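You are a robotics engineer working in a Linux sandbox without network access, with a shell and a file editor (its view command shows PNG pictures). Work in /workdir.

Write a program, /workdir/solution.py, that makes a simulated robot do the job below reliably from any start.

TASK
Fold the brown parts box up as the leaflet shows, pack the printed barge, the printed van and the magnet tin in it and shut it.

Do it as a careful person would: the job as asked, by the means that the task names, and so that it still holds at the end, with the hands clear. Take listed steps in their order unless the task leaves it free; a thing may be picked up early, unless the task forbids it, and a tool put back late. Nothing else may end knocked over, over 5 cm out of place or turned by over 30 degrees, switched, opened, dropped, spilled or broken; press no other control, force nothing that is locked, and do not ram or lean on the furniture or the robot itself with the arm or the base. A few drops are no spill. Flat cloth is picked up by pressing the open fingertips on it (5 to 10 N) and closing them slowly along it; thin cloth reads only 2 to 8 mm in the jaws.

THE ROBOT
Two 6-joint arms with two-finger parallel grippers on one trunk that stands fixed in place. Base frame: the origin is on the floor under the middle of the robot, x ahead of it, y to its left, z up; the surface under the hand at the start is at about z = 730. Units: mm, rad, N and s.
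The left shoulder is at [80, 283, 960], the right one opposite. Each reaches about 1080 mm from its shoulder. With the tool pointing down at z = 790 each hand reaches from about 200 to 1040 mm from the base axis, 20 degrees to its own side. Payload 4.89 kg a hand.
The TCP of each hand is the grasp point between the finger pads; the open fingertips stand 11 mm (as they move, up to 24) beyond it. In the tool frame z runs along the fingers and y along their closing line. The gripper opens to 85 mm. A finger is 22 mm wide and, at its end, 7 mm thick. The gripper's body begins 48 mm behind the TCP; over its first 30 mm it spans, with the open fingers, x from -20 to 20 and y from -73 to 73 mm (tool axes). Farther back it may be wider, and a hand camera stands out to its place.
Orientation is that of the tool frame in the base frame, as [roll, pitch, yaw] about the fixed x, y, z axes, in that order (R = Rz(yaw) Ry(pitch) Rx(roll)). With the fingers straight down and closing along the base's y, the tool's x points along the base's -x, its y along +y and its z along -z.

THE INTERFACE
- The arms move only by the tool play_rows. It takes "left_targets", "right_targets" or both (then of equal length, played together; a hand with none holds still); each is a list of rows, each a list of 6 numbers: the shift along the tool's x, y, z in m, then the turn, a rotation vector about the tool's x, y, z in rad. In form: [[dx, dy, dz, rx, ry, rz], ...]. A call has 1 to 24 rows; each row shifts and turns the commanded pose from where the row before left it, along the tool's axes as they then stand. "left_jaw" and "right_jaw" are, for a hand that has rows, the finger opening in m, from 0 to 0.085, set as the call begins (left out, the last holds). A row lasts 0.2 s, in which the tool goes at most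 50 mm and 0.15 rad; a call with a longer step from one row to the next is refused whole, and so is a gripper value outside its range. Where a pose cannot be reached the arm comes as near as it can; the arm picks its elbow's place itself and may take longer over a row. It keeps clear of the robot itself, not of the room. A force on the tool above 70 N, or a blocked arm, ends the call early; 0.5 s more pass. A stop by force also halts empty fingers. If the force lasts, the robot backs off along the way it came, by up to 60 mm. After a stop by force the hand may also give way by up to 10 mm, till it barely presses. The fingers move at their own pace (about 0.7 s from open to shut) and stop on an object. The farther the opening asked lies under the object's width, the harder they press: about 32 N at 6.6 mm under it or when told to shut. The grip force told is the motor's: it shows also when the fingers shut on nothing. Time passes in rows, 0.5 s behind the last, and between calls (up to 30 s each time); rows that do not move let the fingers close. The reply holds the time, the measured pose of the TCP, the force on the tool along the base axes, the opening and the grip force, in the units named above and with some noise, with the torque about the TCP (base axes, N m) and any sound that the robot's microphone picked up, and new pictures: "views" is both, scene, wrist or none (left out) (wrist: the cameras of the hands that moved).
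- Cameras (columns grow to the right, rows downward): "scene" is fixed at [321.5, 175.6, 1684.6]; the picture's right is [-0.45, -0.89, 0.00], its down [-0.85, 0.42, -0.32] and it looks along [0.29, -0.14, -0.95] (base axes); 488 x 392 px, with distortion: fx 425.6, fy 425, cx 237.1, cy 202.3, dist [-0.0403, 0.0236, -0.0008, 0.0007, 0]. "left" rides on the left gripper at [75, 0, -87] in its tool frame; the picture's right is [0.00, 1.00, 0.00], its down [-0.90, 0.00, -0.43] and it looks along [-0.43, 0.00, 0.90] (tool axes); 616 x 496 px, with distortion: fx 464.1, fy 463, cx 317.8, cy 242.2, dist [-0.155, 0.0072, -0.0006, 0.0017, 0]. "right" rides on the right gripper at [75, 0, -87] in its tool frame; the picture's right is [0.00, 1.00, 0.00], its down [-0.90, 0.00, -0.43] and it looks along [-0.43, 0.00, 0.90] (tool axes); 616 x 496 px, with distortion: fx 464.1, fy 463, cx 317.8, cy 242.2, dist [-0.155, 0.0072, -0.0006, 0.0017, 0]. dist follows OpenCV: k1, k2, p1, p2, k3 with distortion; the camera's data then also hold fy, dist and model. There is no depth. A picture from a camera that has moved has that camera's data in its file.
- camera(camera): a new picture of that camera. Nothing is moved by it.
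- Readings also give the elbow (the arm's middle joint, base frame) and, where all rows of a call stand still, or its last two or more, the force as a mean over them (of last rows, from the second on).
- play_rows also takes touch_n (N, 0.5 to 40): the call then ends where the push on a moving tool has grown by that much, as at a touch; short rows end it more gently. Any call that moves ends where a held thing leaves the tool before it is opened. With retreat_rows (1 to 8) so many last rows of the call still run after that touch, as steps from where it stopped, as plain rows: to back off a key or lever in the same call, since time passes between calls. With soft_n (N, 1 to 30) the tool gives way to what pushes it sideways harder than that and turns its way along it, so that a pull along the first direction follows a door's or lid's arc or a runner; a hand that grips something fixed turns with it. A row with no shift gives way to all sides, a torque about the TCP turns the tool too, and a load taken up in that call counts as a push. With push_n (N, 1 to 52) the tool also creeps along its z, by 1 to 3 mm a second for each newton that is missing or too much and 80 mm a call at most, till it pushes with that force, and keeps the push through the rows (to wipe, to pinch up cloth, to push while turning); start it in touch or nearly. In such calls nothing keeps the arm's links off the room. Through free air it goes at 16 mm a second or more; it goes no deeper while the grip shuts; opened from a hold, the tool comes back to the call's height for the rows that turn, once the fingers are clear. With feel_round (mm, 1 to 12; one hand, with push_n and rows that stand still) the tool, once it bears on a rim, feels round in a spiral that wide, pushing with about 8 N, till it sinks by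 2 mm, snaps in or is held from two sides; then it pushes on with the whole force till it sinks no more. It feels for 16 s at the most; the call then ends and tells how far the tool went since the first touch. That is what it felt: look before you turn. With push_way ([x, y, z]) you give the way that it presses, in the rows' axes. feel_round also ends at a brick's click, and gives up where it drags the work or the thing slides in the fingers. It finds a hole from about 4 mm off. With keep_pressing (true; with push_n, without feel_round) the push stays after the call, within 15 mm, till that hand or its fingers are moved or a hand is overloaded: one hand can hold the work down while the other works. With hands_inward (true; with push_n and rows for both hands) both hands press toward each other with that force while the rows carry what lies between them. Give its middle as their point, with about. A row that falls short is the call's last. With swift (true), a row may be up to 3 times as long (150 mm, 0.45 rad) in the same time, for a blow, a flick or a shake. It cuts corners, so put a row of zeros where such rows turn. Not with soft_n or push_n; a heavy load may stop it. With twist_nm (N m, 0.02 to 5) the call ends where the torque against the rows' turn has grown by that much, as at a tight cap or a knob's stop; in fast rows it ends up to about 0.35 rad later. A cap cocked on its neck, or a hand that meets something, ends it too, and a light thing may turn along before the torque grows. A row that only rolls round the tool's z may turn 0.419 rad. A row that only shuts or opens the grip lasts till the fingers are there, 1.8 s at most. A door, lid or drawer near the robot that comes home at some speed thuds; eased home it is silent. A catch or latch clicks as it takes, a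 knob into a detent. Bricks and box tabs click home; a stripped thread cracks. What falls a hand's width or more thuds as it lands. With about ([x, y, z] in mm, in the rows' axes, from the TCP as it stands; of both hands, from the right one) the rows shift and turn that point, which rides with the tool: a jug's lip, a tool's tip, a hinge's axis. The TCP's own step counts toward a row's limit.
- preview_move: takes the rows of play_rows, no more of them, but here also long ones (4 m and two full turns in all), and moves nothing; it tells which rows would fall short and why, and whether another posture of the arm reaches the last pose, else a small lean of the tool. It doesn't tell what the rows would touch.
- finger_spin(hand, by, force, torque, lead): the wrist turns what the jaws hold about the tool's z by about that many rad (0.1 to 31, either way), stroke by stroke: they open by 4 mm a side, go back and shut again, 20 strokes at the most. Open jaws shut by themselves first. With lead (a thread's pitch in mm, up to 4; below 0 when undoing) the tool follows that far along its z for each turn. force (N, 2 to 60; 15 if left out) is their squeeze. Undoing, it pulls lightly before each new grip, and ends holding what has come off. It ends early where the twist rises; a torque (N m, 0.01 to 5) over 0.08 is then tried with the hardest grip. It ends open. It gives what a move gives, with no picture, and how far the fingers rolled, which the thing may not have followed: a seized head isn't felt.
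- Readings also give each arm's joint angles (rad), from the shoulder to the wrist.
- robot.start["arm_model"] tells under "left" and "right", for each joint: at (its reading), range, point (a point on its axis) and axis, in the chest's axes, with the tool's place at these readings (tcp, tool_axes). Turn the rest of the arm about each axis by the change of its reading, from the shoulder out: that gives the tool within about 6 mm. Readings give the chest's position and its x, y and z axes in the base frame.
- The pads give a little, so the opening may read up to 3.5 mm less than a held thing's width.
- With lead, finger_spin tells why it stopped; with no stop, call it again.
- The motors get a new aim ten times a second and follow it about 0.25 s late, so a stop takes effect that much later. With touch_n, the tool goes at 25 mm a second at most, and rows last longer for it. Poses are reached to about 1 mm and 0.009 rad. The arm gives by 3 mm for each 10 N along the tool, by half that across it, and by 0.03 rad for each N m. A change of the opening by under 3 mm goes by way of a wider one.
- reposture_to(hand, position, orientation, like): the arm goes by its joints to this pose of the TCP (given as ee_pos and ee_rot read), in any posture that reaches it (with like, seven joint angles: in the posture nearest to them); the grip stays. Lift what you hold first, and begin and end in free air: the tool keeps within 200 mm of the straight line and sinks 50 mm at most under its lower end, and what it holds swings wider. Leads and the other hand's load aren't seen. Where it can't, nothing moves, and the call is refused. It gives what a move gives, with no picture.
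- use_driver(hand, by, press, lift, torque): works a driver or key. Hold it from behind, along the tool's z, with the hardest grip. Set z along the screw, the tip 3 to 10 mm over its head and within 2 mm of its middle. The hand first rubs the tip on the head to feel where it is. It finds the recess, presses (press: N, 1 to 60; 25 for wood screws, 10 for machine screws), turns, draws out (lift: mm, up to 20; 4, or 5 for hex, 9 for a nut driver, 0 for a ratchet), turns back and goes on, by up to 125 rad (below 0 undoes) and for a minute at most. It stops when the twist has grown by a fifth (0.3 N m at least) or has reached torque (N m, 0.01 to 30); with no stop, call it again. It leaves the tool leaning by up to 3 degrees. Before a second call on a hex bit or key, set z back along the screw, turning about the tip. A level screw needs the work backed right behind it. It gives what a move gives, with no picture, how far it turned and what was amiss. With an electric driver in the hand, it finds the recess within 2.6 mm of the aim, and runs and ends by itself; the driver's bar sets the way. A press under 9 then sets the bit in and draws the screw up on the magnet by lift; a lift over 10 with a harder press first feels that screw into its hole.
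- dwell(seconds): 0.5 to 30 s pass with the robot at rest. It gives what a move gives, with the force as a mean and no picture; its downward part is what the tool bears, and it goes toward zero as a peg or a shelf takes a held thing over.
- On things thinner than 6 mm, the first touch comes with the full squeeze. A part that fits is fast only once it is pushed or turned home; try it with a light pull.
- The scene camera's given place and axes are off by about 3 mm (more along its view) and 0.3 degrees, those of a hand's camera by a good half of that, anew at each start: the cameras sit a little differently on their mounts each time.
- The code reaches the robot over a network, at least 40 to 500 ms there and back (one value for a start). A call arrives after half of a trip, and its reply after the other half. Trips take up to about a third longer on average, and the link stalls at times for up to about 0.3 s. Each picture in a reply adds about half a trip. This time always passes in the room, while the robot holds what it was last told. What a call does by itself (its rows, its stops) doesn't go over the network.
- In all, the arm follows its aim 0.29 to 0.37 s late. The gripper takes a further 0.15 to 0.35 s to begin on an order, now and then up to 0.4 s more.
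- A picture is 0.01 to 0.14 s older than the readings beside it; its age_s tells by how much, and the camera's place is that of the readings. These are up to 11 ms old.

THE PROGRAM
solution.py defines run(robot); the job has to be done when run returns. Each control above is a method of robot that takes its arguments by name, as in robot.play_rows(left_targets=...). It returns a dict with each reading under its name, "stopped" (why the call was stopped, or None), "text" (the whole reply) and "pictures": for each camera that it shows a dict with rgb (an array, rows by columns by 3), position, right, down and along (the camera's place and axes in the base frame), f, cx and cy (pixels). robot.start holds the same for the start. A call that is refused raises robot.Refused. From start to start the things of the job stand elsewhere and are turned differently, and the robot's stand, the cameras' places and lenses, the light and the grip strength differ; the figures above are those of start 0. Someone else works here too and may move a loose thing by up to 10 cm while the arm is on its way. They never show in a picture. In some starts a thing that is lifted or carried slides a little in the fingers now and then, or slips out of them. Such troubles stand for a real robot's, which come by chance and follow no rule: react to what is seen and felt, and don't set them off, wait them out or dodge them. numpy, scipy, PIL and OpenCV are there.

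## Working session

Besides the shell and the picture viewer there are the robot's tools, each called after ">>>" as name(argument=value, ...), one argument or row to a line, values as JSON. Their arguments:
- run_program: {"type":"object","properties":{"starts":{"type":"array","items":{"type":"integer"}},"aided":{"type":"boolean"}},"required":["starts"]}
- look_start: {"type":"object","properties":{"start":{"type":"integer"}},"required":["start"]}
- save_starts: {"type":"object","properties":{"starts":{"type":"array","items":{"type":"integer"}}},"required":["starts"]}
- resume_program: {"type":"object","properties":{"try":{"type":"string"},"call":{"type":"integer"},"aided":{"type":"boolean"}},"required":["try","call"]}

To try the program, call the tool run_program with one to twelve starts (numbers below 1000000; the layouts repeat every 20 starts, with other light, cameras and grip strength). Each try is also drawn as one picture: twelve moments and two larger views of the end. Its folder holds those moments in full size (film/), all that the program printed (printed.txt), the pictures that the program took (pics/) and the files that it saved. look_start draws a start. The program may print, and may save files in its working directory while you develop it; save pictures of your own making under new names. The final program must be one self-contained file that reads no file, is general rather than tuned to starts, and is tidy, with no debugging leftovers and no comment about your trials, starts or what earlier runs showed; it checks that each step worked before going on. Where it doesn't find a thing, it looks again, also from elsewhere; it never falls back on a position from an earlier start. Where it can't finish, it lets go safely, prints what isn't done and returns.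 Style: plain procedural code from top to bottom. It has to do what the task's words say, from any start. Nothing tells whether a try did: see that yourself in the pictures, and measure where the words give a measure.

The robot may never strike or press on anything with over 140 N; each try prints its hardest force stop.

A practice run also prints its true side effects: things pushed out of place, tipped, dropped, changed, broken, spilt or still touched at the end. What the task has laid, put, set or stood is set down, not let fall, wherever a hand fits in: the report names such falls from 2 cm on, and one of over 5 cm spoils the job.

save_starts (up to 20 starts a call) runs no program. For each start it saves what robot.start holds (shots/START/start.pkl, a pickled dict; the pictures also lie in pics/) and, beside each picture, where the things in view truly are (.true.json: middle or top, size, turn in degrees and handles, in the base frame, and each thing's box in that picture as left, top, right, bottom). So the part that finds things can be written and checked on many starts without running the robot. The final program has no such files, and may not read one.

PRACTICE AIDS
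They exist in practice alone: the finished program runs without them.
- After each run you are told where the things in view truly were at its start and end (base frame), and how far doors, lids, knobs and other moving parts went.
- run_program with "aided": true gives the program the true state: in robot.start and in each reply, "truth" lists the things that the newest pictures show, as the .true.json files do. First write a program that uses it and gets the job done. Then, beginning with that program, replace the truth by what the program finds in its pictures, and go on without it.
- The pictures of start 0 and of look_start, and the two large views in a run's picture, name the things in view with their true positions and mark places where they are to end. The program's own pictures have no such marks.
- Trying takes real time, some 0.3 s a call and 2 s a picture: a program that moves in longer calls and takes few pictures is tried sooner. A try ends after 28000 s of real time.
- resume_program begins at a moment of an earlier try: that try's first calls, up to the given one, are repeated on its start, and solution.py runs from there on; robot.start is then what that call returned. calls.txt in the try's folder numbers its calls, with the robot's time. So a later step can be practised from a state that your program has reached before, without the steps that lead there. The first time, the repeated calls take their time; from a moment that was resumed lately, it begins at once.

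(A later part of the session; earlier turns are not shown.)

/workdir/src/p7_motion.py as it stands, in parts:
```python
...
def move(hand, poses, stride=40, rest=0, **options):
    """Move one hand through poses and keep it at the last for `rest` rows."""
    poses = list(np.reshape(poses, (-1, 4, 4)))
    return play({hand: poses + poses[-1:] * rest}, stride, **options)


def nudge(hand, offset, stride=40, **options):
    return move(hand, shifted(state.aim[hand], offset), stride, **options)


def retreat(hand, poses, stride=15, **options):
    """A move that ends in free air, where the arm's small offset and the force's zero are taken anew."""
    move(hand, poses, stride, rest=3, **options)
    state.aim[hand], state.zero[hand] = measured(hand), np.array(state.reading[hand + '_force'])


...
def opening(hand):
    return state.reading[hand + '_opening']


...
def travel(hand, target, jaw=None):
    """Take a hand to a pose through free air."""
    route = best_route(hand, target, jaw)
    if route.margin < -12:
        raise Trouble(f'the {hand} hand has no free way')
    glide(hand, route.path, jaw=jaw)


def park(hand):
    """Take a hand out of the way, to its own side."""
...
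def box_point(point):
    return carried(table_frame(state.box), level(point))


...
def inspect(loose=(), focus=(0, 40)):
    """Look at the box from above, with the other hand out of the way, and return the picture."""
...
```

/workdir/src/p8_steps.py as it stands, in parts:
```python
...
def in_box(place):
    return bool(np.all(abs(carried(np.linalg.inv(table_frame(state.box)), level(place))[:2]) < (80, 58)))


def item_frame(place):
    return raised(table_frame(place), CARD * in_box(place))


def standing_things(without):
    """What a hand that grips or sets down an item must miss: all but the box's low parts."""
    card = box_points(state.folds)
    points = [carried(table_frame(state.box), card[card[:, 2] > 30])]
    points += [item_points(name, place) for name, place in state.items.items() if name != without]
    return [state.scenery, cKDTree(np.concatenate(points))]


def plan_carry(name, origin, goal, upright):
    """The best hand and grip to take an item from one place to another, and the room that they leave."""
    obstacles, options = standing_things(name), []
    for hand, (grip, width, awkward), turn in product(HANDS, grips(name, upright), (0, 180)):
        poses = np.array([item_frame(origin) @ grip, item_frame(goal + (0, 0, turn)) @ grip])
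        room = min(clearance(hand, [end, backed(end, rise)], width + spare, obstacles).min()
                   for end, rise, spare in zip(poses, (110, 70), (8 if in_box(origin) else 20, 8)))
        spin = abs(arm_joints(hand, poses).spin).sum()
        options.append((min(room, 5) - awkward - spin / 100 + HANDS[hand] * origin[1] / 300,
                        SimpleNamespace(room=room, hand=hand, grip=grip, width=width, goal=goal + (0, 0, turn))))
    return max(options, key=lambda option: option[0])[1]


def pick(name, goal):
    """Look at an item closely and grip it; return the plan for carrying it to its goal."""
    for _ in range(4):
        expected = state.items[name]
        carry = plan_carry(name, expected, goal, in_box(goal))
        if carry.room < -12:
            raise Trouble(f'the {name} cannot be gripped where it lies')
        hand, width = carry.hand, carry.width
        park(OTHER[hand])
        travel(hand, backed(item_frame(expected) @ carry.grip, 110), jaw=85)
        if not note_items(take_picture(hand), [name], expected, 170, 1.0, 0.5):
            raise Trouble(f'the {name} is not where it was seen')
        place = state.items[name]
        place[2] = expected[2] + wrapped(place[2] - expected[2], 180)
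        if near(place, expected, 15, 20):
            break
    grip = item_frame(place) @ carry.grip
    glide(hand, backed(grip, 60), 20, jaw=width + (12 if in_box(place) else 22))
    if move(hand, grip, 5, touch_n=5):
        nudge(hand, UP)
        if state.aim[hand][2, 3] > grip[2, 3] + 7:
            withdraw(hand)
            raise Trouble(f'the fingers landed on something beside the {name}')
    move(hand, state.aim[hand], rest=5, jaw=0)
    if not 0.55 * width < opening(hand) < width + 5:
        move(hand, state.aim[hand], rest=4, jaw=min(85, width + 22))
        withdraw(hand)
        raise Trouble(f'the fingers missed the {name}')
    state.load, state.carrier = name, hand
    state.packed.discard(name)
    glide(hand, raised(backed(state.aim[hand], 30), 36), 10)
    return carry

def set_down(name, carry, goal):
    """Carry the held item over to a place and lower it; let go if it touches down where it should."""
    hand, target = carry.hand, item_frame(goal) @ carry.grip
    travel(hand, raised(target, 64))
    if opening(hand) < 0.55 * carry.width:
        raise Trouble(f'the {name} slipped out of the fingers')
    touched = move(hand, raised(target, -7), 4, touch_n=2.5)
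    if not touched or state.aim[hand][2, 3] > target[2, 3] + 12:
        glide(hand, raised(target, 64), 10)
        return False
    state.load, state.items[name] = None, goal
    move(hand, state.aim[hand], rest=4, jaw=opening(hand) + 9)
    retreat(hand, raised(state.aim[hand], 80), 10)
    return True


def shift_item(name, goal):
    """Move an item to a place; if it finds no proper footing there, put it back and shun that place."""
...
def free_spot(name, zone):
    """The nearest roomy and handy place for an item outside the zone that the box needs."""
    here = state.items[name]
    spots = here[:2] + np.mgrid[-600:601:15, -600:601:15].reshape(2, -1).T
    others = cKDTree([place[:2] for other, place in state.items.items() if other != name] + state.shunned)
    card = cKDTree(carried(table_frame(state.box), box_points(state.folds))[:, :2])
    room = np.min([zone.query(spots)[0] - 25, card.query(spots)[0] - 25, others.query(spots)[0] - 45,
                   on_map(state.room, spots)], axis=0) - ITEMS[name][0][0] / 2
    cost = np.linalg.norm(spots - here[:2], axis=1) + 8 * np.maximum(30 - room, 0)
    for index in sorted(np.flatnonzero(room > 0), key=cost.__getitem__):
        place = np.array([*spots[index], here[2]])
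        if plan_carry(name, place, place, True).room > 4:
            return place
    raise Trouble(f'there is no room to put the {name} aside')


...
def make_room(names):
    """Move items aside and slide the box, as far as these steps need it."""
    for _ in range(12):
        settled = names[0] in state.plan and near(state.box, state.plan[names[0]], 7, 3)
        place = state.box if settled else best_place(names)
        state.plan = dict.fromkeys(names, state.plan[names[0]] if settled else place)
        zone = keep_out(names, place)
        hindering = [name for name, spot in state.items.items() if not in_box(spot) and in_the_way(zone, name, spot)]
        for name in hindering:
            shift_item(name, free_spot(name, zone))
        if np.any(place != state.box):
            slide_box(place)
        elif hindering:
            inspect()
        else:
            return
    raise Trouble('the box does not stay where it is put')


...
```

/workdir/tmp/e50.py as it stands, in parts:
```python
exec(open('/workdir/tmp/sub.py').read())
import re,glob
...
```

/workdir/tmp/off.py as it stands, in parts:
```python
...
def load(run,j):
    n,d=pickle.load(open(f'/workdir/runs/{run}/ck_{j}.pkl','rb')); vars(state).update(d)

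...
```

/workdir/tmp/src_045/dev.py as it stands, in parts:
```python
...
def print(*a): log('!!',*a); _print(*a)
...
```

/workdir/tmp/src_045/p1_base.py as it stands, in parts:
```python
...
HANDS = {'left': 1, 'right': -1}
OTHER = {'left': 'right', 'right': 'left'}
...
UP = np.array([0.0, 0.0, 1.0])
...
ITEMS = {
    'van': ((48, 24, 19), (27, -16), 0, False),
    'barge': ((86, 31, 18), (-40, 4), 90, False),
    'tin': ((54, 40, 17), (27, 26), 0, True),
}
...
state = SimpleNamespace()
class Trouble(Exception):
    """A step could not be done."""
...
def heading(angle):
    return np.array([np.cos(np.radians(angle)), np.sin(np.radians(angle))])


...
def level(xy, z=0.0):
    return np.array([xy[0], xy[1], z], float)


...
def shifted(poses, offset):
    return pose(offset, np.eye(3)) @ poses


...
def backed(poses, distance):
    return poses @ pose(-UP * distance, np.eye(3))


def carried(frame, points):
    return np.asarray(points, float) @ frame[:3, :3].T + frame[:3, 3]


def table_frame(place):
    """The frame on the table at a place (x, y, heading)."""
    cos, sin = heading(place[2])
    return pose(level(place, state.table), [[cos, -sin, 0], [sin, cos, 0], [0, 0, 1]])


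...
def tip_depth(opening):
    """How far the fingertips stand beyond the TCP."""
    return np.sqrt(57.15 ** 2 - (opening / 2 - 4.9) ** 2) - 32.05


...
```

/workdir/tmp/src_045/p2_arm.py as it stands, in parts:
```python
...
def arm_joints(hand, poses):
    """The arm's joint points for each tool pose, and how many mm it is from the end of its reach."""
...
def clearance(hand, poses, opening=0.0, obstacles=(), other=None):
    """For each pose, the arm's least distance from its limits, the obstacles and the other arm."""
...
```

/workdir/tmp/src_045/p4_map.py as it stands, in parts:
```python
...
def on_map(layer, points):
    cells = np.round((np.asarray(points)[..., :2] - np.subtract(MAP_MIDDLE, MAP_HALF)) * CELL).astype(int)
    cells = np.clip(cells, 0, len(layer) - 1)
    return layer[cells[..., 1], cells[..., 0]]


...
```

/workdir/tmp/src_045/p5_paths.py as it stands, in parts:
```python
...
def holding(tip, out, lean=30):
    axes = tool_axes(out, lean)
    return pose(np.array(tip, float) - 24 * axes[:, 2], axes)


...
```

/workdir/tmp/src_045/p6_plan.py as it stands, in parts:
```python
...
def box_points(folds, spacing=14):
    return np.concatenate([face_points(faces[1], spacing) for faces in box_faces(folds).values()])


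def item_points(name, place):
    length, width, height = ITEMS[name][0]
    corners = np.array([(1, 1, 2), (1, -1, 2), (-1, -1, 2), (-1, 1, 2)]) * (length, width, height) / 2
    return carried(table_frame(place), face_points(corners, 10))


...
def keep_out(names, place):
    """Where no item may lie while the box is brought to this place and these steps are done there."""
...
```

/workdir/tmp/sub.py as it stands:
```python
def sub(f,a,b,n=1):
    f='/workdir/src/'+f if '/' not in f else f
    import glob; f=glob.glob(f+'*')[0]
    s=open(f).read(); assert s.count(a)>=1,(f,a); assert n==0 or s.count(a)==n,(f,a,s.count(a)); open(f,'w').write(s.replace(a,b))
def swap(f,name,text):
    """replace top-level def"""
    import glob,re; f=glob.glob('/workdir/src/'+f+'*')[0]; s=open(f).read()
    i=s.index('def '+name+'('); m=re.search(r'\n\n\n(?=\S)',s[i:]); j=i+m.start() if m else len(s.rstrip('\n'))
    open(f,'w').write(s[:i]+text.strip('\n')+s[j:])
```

>>> resume_program(
  try="044_start34",
  call=279,
  aided=true,
)

```text
start 34: the program ran to its end; ended at 1110 s after 88 calls; force stops 0; side effects: order barge was dropped, not set down; printed barge was let fall 7 cm into its place; picture: runs/049_start34/film.png
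truly, at the start (base frame, mm): brown parts box middle [711.0, -56.0, 731.0], turned -74.0 degrees; printed barge middle [633.0, 168.0, 739.0], turned -128.0 degrees; brown parts box inside top [712.0, -55.0, 733.0], turned -74.0 degrees; printed van middle [1000.0, -129.0, 739.0], turned 139.0 degrees; magnet tin middle [837.0, -254.0, 738.0], turned -71.0 degrees; brown parts box right front ear middle [657.0, -180.0, 731.0], turned to -0.0 degrees (shut 90.0, open 0.0); brown parts box left front ear middle [598.0, 20.0, 731.0], turned to -0.0 degrees (shut 90.0, open 0.0); brown parts box left side middle [682.0, 44.0, 731.0], turned to 0.0 degrees (shut 90.0, open 0.0); brown parts box right side middle [740.0, -156.0, 731.0], turned to 0.0 degrees (shut 90.0, open 0.0); brown parts box left back ear middle [762.0, 67.0, 731.0], turned to 0.0 degrees (shut 90.0, open 0.0); brown parts box right back ear middle [820.0, -132.0, 731.0], turned to 0.0 degrees (shut 90.0, open 0.0); brown parts box wall top middle [605.0, -87.0, 731.0], turned to -0.0 degrees (shut 90.0, open 0.0); brown parts box front wall middle [630.0, -79.0, 731.0], turned to -0.0 degrees (shut 90.0, open 0.0); brown parts box inner wall middle [581.0, -94.0, 731.0], turned to 0.0 degrees (shut 90.0, open 0.0); brown parts box left lid wing middle [844.0, 81.0, 731.0], turned to 0.0 degrees (shut 90.0, open 0.0); brown parts box back wall middle [792.0, -32.0, 731.0], turned to -0.0 degrees (shut 90.0, open 0.0)
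truly, at the end (base frame, mm): brown parts box middle [592.0, -100.0, 731.0], turned -56.0 degrees; printed barge middle [563.0, -53.0, 740.0], turned -158.0 degrees; brown parts box inside top [593.0, -99.0, 733.0], turned -56.0 degrees; printed van middle [598.0, -135.0, 742.0], turned -58.0 degrees; magnet tin middle [837.0, -254.0, 738.0], turned -71.0 degrees; brown parts box lid flap middle [690.0, -35.0, 887.0], turned to 50.8 degrees (shut 90.0, open 0.0); brown parts box lid middle [684.0, -39.0, 818.0], turned to 25.2 degrees (shut 90.0, open 0.0); brown parts box right lid wing middle [713.0, -111.0, 826.0], turned to 93.8 degrees (shut 90.0, open 0.0); brown parts box left lid wing middle [630.0, 15.0, 826.0], turned to 97.9 degrees (shut 90.0, open 0.0); brown parts box back wall middle [656.0, -58.0, 748.0], turned to 46.8 degrees (shut 90.0, open 0.0); brown parts box right back ear middle [672.0, -114.0, 753.0], turned to 87.6 degrees (shut 90.0, open 0.0); brown parts box left back ear middle [610.0, -22.0, 753.0], turned to 90.0 degrees (shut 90.0, open 0.0); brown parts box wall top middle [543.0, -133.0, 776.0], turned to 92.7 degrees (shut 90.0, open 0.0); brown parts box right side middle [637.0, -168.0, 754.0], turned to 91.2 degrees (shut 90.0, open 0.0); brown parts box left side middle [547.0, -33.0, 754.0], turned to 91.0 degrees (shut 90.0, open 0.0); brown parts box inner wall middle [546.0, -130.0, 754.0], turned to 86.4 degrees (shut 90.0, open 0.0)
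truly, parts that move: brown parts box right front ear turns from 90 (shut) to 0 (open) degrees: -0 at the start, -53.8 to 165.5 on the way, 89.6 at the end; brown parts box left front ear turns from 90 (shut) to 0 (open) degrees: -0 at the start, -48 to 167 on the way, 89.6 at the end; brown parts box left side turns from 90 (shut) to 0 (open) degrees: 0 at the start, 0 to 151.5 on the way, 91 at the end; brown parts box right side turns from 90 (shut) to 0 (open) degrees: 0 at the start, 0 to 153.1 on the way, 91.2 at the end; brown parts box left back ear turns from 90 (shut) to 0 (open) degrees: 0 at the start, -48 to 168.8 on the way, 90 at the end; brown parts box right back ear turns from 90 (shut) to 0 (open) degrees: 0 at the start, -53.7 to 161.4 on the way, 87.6 at the end; brown parts box wall top turns from 90 (shut) to 0 (open) degrees: -0 at the start, -0 to 94.6 on the way, 92.7 at the end; brown parts box front wall turns from 90 (shut) to 0 (open) degrees: -0 at the start, -0.1 to 90.8 on the way, 89.4 at the end
pack: DROPPED van at (76, 0, 0)
pack: DROPPED van at (88, 0, 0)
pack: DROPPED barge at (-76, 0, 0)
pack: the barge cannot be gripped where it lies
pack: the barge cannot be gripped where it lies
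pack: the barge cannot be gripped where it lies
```

```bash
cd /workdir; grep -E "TRUE|!!|ITEMS" runs/049_start34/log.txt | cut -c1-150; python3 - <<'E'
import cv2,numpy as np,glob
f=sorted(glob.glob('/workdir/runs/049_start34/pics/*.png')); print([x.split('/')[-1][:-4] for x in f])
k=[i for i,x in enumerate(f) if 'scene' in x and i>2]
ims=[cv2.resize(cv2.imread(f[i+1])[30:400,110:510],(360,333)) for i in k[:3]]
cv2.imwrite('/workdir/tmp/a.png',np.uint8(np.clip(np.hstack(ims)*1.3,0,255)))
E
```

```text
   ITEMS ['van'] van (array([ 2.5, -1.6]), 8)
   ITEMS ['van'] van (array([ 2.5, -2.6]), 1)
!! pack: DROPPED van at (76, 0, 0)
   TRUE van [12.8 -1.1 12. ] 0 tin [262.1 116.    8. ] -15 barge [-202.   181.3    9. ] -72
   ITEMS ['van', 'barge', 'tin'] van (array([ 1. , -2.7]), 2)
   ITEMS ['van', 'barge', 'tin'] van (array([ 0.7, -1.4]), -1) barge (array([2.7, 0.6]), 2) tin (array([ 2.7, -1.4]), -1)
   ITEMS ['van'] van (array([-1.3, -1.4]), 2)
!! pack: DROPPED van at (88, 0, 0)
   TRUE van [117.2 120.    9. ] 26 tin [262. 117.   8.] -15 barge [-202.2  182.3    9. ] -72
   ITEMS ['van', 'barge', 'tin']
   ITEMS ['van', 'barge', 'tin'] van (array([ 1.2, -1.1]), 3) barge (array([1.2, 0.9]), 2) tin (array([ 3.2, -3.1]), -1)
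   ITEMS ['van'] van (array([ 3.2, -2.1]), 0)
   ITEMS ['van'] van (array([ 1.2, -1.1]), 1)
   TRUE van [ 30.5 -15.5  12. ] -1 tin [261.1 119.    8. ] -14 barge [-203.6  180.1    9. ] -71
   ITEMS ['van', 'barge', 'tin'] van (array([ 1.2, -1.1]), 1)
   ITEMS ['van'] van (array([ 2.2, -2.1]), 1)
   ITEMS ['barge'] barge (array([ 0.2, -1.1]), -1)
!! pack: DROPPED barge at (-76, 0, 0)
   TRUE van [ 29.7 -16.   12. ] -2 tin [261.6 116.4   8. ] -15 barge [-57.9   0.6  10. ] 78
   ITEMS ['van', 'barge', 'tin'] van (array([ 0.8, -3.1]), 1) barge (array([ 2.4, -1.8]), -1)
   ITEMS ['barge', 'tin'] barge (array([ 0.8, -0.4]), -1) tin (array([ 2.8, -1.4]), -1)
!! pack: the barge cannot be gripped where it lies
   TRUE van [ 30.3 -15.6  12. ] -2 tin [262.2 116.8   8. ] -15 barge [-57.3   1.   10. ] 78
   ITEMS ['van', 'barge', 'tin'] van (array([ 0.6, -1.5]), 4) barge (array([ 2.3, -1.8]), -1)
   ITEMS ['barge', 'tin'] barge (array([ 0.6, -0.5]), -1) tin (array([ 2.6, -1.5]), -1)
!! pack: the barge cannot be gripped where it lies
   TRUE van [ 31.5 -15.7  12. ] -1 tin [262.1 118.7   8. ] -14 barge [-56.3   0.   10. ] 79
   ITEMS ['van', 'barge', 'tin'] van (array([ 1.3, -2.3]), 1) barge (array([ 1.3, -2.6]), -1)
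   ITEMS ['barge', 'tin'] barge (array([-0.7, -1.6]), -1) tin (array([ 3.3, -2.6]), -1)
!! pack: the barge cannot be gripped where it lies
['328_right', '330_right', '341_right', '352_scene', '354_right', '358_left', '370_scene', '372_right', '375_right', '385_right', '397_right', '400_left', '411_scene', '413_right', '415_scene', '417_right', '419_scene', '421_right']
```

View /workdir/tmp/a.png

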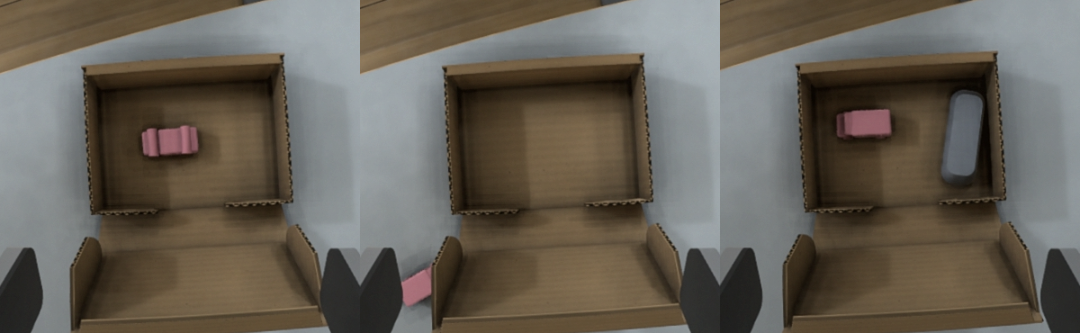

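```bash
cd /workdir; python3 - <<'E'
exec(open('/workdir/tmp/sub.py').read())
sub('p8',"def pick(name, goal):",'''def roomier_place(name):
    """A place near by, with more room for the jaws, to which an item can slide without meeting anything."""
    here, card = state.items[name], box_points(state.folds, 7)
    solid = [carried(table_frame(state.box), card[(card[:, 2] > 5) & (card[:, 2] < 30)])]
    solid += [item_points(other, place) for other, place in state.items.items() if other != name]
    solid, options = cKDTree(np.concatenate(solid)[:, :2]), []
    for distance, angle in product((12, 24, 36, 50), range(0, 360, 30)):
        way = np.linspace(here, here + level(distance * heading(angle)), 6)
        gaps = [solid.query(item_points(name, place)[:, :2])[0].min() for place in way]
        footing = on_map(state.room, way)
        if in_box(way[-1]) == in_box(here) and footing[-1] >= min(footing[0], 40):
            room = plan_carry(name, way[-1], way[-1], True).room
            options.append((min(room, 8) - distance / 20 - 3 * np.maximum(5 - np.array(gaps), 0).mean(), way[-1]))
    if not options:
        raise Trouble(f'the {name} is hemmed in')
    return max(options, key=lambda option: option[0])[1]


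def draw_free(name):
    """Draw an item out from where it cannot be gripped, with shut fingers that press lightly on its top."""
    here, goal, obstacles = state.items[name], roomier_place(name), standing_things(name)
    shift, options = level(goal - here), []
    for hand, turn, lean in product(HANDS, range(0, 360, 30), (0, 15, 30)):
        top = item_frame(here) @ holding(UP * ITEMS[name][0][2], heading(turn), lean)
        room = clearance(hand, [top, backed(top, 70), shifted(top, shift)], 0, obstacles).min()
        options.append((min(room, 3) - lean / 10 - abs(arm_joints(hand, top[None]).spin[0]) / 100, hand, top))
    _, hand, top = max(options, key=lambda option: option[0])
    park(OTHER[hand])
    travel(hand, backed(top, 70), jaw=0)
    if move(hand, backed(top, -8), 3, touch_n=2):
        nudge(hand, -UP, 1)
        nudge(hand, 1.3 * shift, 3)
    retreat(hand, backed(state.aim[hand], 70))
    state.items[name] = goal
    inspect(focus=(0, 0))


def pick(name, goal):''')
sub('p8','''    for _ in range(4):
        expected = state.items[name]
        carry = plan_carry(name, expected, goal, in_box(goal))
        if carry.room < -12:
            raise Trouble(f'the {name} cannot be gripped where it lies')
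''','''    for _ in range(4):
        expected = state.items[name]
        carry = plan_carry(name, expected, goal, in_box(goal))
        if carry.room < -12:
            raise Trouble(f'the {name} cannot be gripped where it lies')
''')
sub('p8','''            here = state.items[name]
            if not in_box(here) and plan_carry(name, here, here, True).room < 0:
                shift_item(name, free_spot(name, keep_out(['lid'], state.box)))
''','''            loosen(name)
            if not in_box(state.items[name]) and grip_room(name, state.items[name]) < 0:
                shift_item(name, free_spot(name, keep_out(['lid'], state.box)))
''')
sub('p8',"def roomier_place(name):",'''def grip_room(name, place, upright=True):
    return plan_carry(name, place, place, upright).room


def roomier_place(name):''')
sub('p8',"plan_carry(name, way[-1], way[-1], True).room","grip_room(name, way[-1])")
sub('p8',"plan_carry(name, place, place, True).room","grip_room(name, place)",2)
sub('p8',"def pick(name, goal):",'''def loosen(name):
    """See to it that the jaws have room round an item."""
    for _ in range(4):
        if grip_room(name, state.items[name], in_box(state.items[name])) < -6:
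            draw_free(name)


def pick(name, goal):''')
sub('p8',"""        for name in hindering:
            shift_item""","""        for name in hindering:
            loosen(name)
            shift_item""")
sub('p8',"if not 0.55 * width < opening(hand) < width + 5:","if not 10 < opening(hand) < width + 5:")
sub('p8',"if opening(hand) < 0.55 * carry.width:","if opening(hand) < 10:")
E
cat > tmp/t8.py <<'E'
exec(open('/workdir/tmp/off.py').read())
load('044_start34','j7')
def B(x,y,a): return np.array([*box_point((x,y))[:2],state.box[2]+a])
def I(p): return carried(np.linalg.inv(table_frame(state.box)),level(p))[:2]
for n in ITEMS: state.items[n]=B(*ITEMS[n][1],ITEMS[n][2])
print({n:round(grip_room(n,state.items[n]),1) for n in ITEMS})
load('044_start34','j7'); state.items['van']=B(27,-16,0)
for p in ((-57,0,78),(-63,0,90),(-50,0,90),(0,40,0),(-20,-35,0),(-100,0,90),(0,-82,0),(-50,20,45),(0,80,0)):
    state.items['barge']=B(*p); t=time.time(); g=roomier_place('barge'); print(p,round(grip_room('barge',B(*p),in_box(B(*p)))),'->',I(g),round(grip_room('barge',g)),'%.1fs'%(time.time()-t))
E
python3 tmp/t8.py
```

```text
{'van': np.float64(-12.9), 'barge': np.float64(-8.8), 'tin': np.float64(-8.3)}
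(-57, 0, 78) -16 -> [-12.1  22.1] 6 0.9s
(-63, 0, 90) -9 -> [-18.1  22.1] 9 0.7s
(-50, 0, 90) -12 -> [-5.1 22.1] 11 0.7s
(0, 40, 0) -7 -> [-20.   10.1] 7 0.6s
(-20, -35, 0) -16 -> [-17.6   0.9] 5 0.8s
(-100, 0, 90) -13 -> [-149.9    3.3] 12 0.8s
(0, -82, 0) -15 -> [-29.9 -62. ] 2 0.6s
(-50, 20, 45) -9 -> [-30.1   6.6] 1 0.6s
(0, 80, 0) -22 -> [-10.8  74.7] -20 0.8s
```

```bash
cd /workdir; python3 - <<'E'
exec(open('/workdir/tmp/sub.py').read())
swap('p8','standing_things','''
def solid_points(without, lowest):
    """Points of the other items, and of the box from this height up."""
    card = box_points(state.folds, 8)
    points = [carried(table_frame(state.box), card[card[:, 2] > lowest])]
    points += [item_points(name, place) for name, place in state.items.items() if name != without]
    return np.concatenate(points)


def standing_things(without):
    """What a hand that grips or sets down an item must miss: all but the box's low parts."""
    return [state.scenery, cKDTree(solid_points(without, 30))]


def jaws_blocked(grip, width, points):
    """Whether any of these points lies between the jaws or under a finger."""
    x, y, z = carried(np.linalg.inv(grip), points).T
    behind_tip = tip_depth(width) - z
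    reach = width / 2 + np.interp(behind_tip, [0, 6, 30, 42], [9, 13, 13, 20])
    return np.any((abs(x) < 12) & (abs(y) < reach) & (behind_tip > 0) & (behind_tip < 45))
''')
sub('p8',"""    obstacles, options = standing_things(name), []
    for hand, (grip""","""    obstacles, solid, options = standing_things(name), solid_points(name, 6), []
    for hand, (grip""")
sub('p8',"""        spin = abs(arm_joints(hand, poses).spin).sum()
""","""        room -= 30 * jaws_blocked(poses[0], width, solid)
        spin = abs(arm_joints(hand, poses).spin).sum()
""")
swap('p8','roomier_place','''
def roomier_place(name):
    """A place near by, with more room for the jaws, to which an item can slide without meeting anything."""
    here, half, options = state.items[name], np.array(ITEMS[name][0][:2]) / 2, []
    solid = solid_points(name, 6)
    solid = solid[solid[:, 2] < state.table + 30]
    for distance, angle in product((12, 24, 36, 54, 84, 120), range(0, 360, 30)):
        way = np.linspace(here, here + level(distance * heading(angle)), distance // 6 + 1)
        gaps = np.array([(abs(carried(np.linalg.inv(table_frame(place)), solid)[:, :2]) - half).max(1).min()
                         for place in way])
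        footing = on_map(state.room, way)
        worry = 2 * np.maximum(2 - gaps, 0).sum() + np.maximum(min(footing[0], 40) - footing, 0).sum()
        options.append((min(grip_room(name, way[-1]), 6) - distance / 12 - worry, way[-1]))
    return max(options, key=lambda option: option[0])[1]
''')
sub('p8',"in_box(state.items[name])) < -6:","in_box(state.items[name])) < -12:")
E
python3 tmp/t8.py
```

```text
{'van': np.float64(-42.9), 'barge': np.float64(-9.1), 'tin': np.float64(-9.8)}
(-57, 0, 78) -45 -> [-33.1  -1.6] -4 2.1s
(-63, 0, 90) -40 -> [-39.1  -1.6] -8 2.1s
(-50, 0, 90) -43 -> [-28.5  10.6] -1 2.1s
(0, 40, 0) -37 -> [-13.4  20.1] 0 2.1s
(-20, -35, 0) -46 -> [-14.7 -45.8] -38 2.1s
(-100, 0, 90) -44 -> [-144.9   30. ] 7 2.4s
(0, -82, 0) -45 -> [ 10.8 -76.7] -43 2.5s
(-50, 20, 45) -39 -> [-30.1   6.6] 1 2.1s
(0, 80, 0) -52 -> [  8.  199.7] 8 2.5s
```

```bash
cd /workdir && wc -l src/p*.py
```

```text
  150 src/p1_base.py
   76 src/p2_arm.py
  180 src/p3_vision.py
   98 src/p4_map.py
  161 src/p5_paths.py
  133 src/p6_plan.py
  410 src/p7_motion.py
  576 src/p8_steps.py
   97 src/p9_run.py
 1881 total
```

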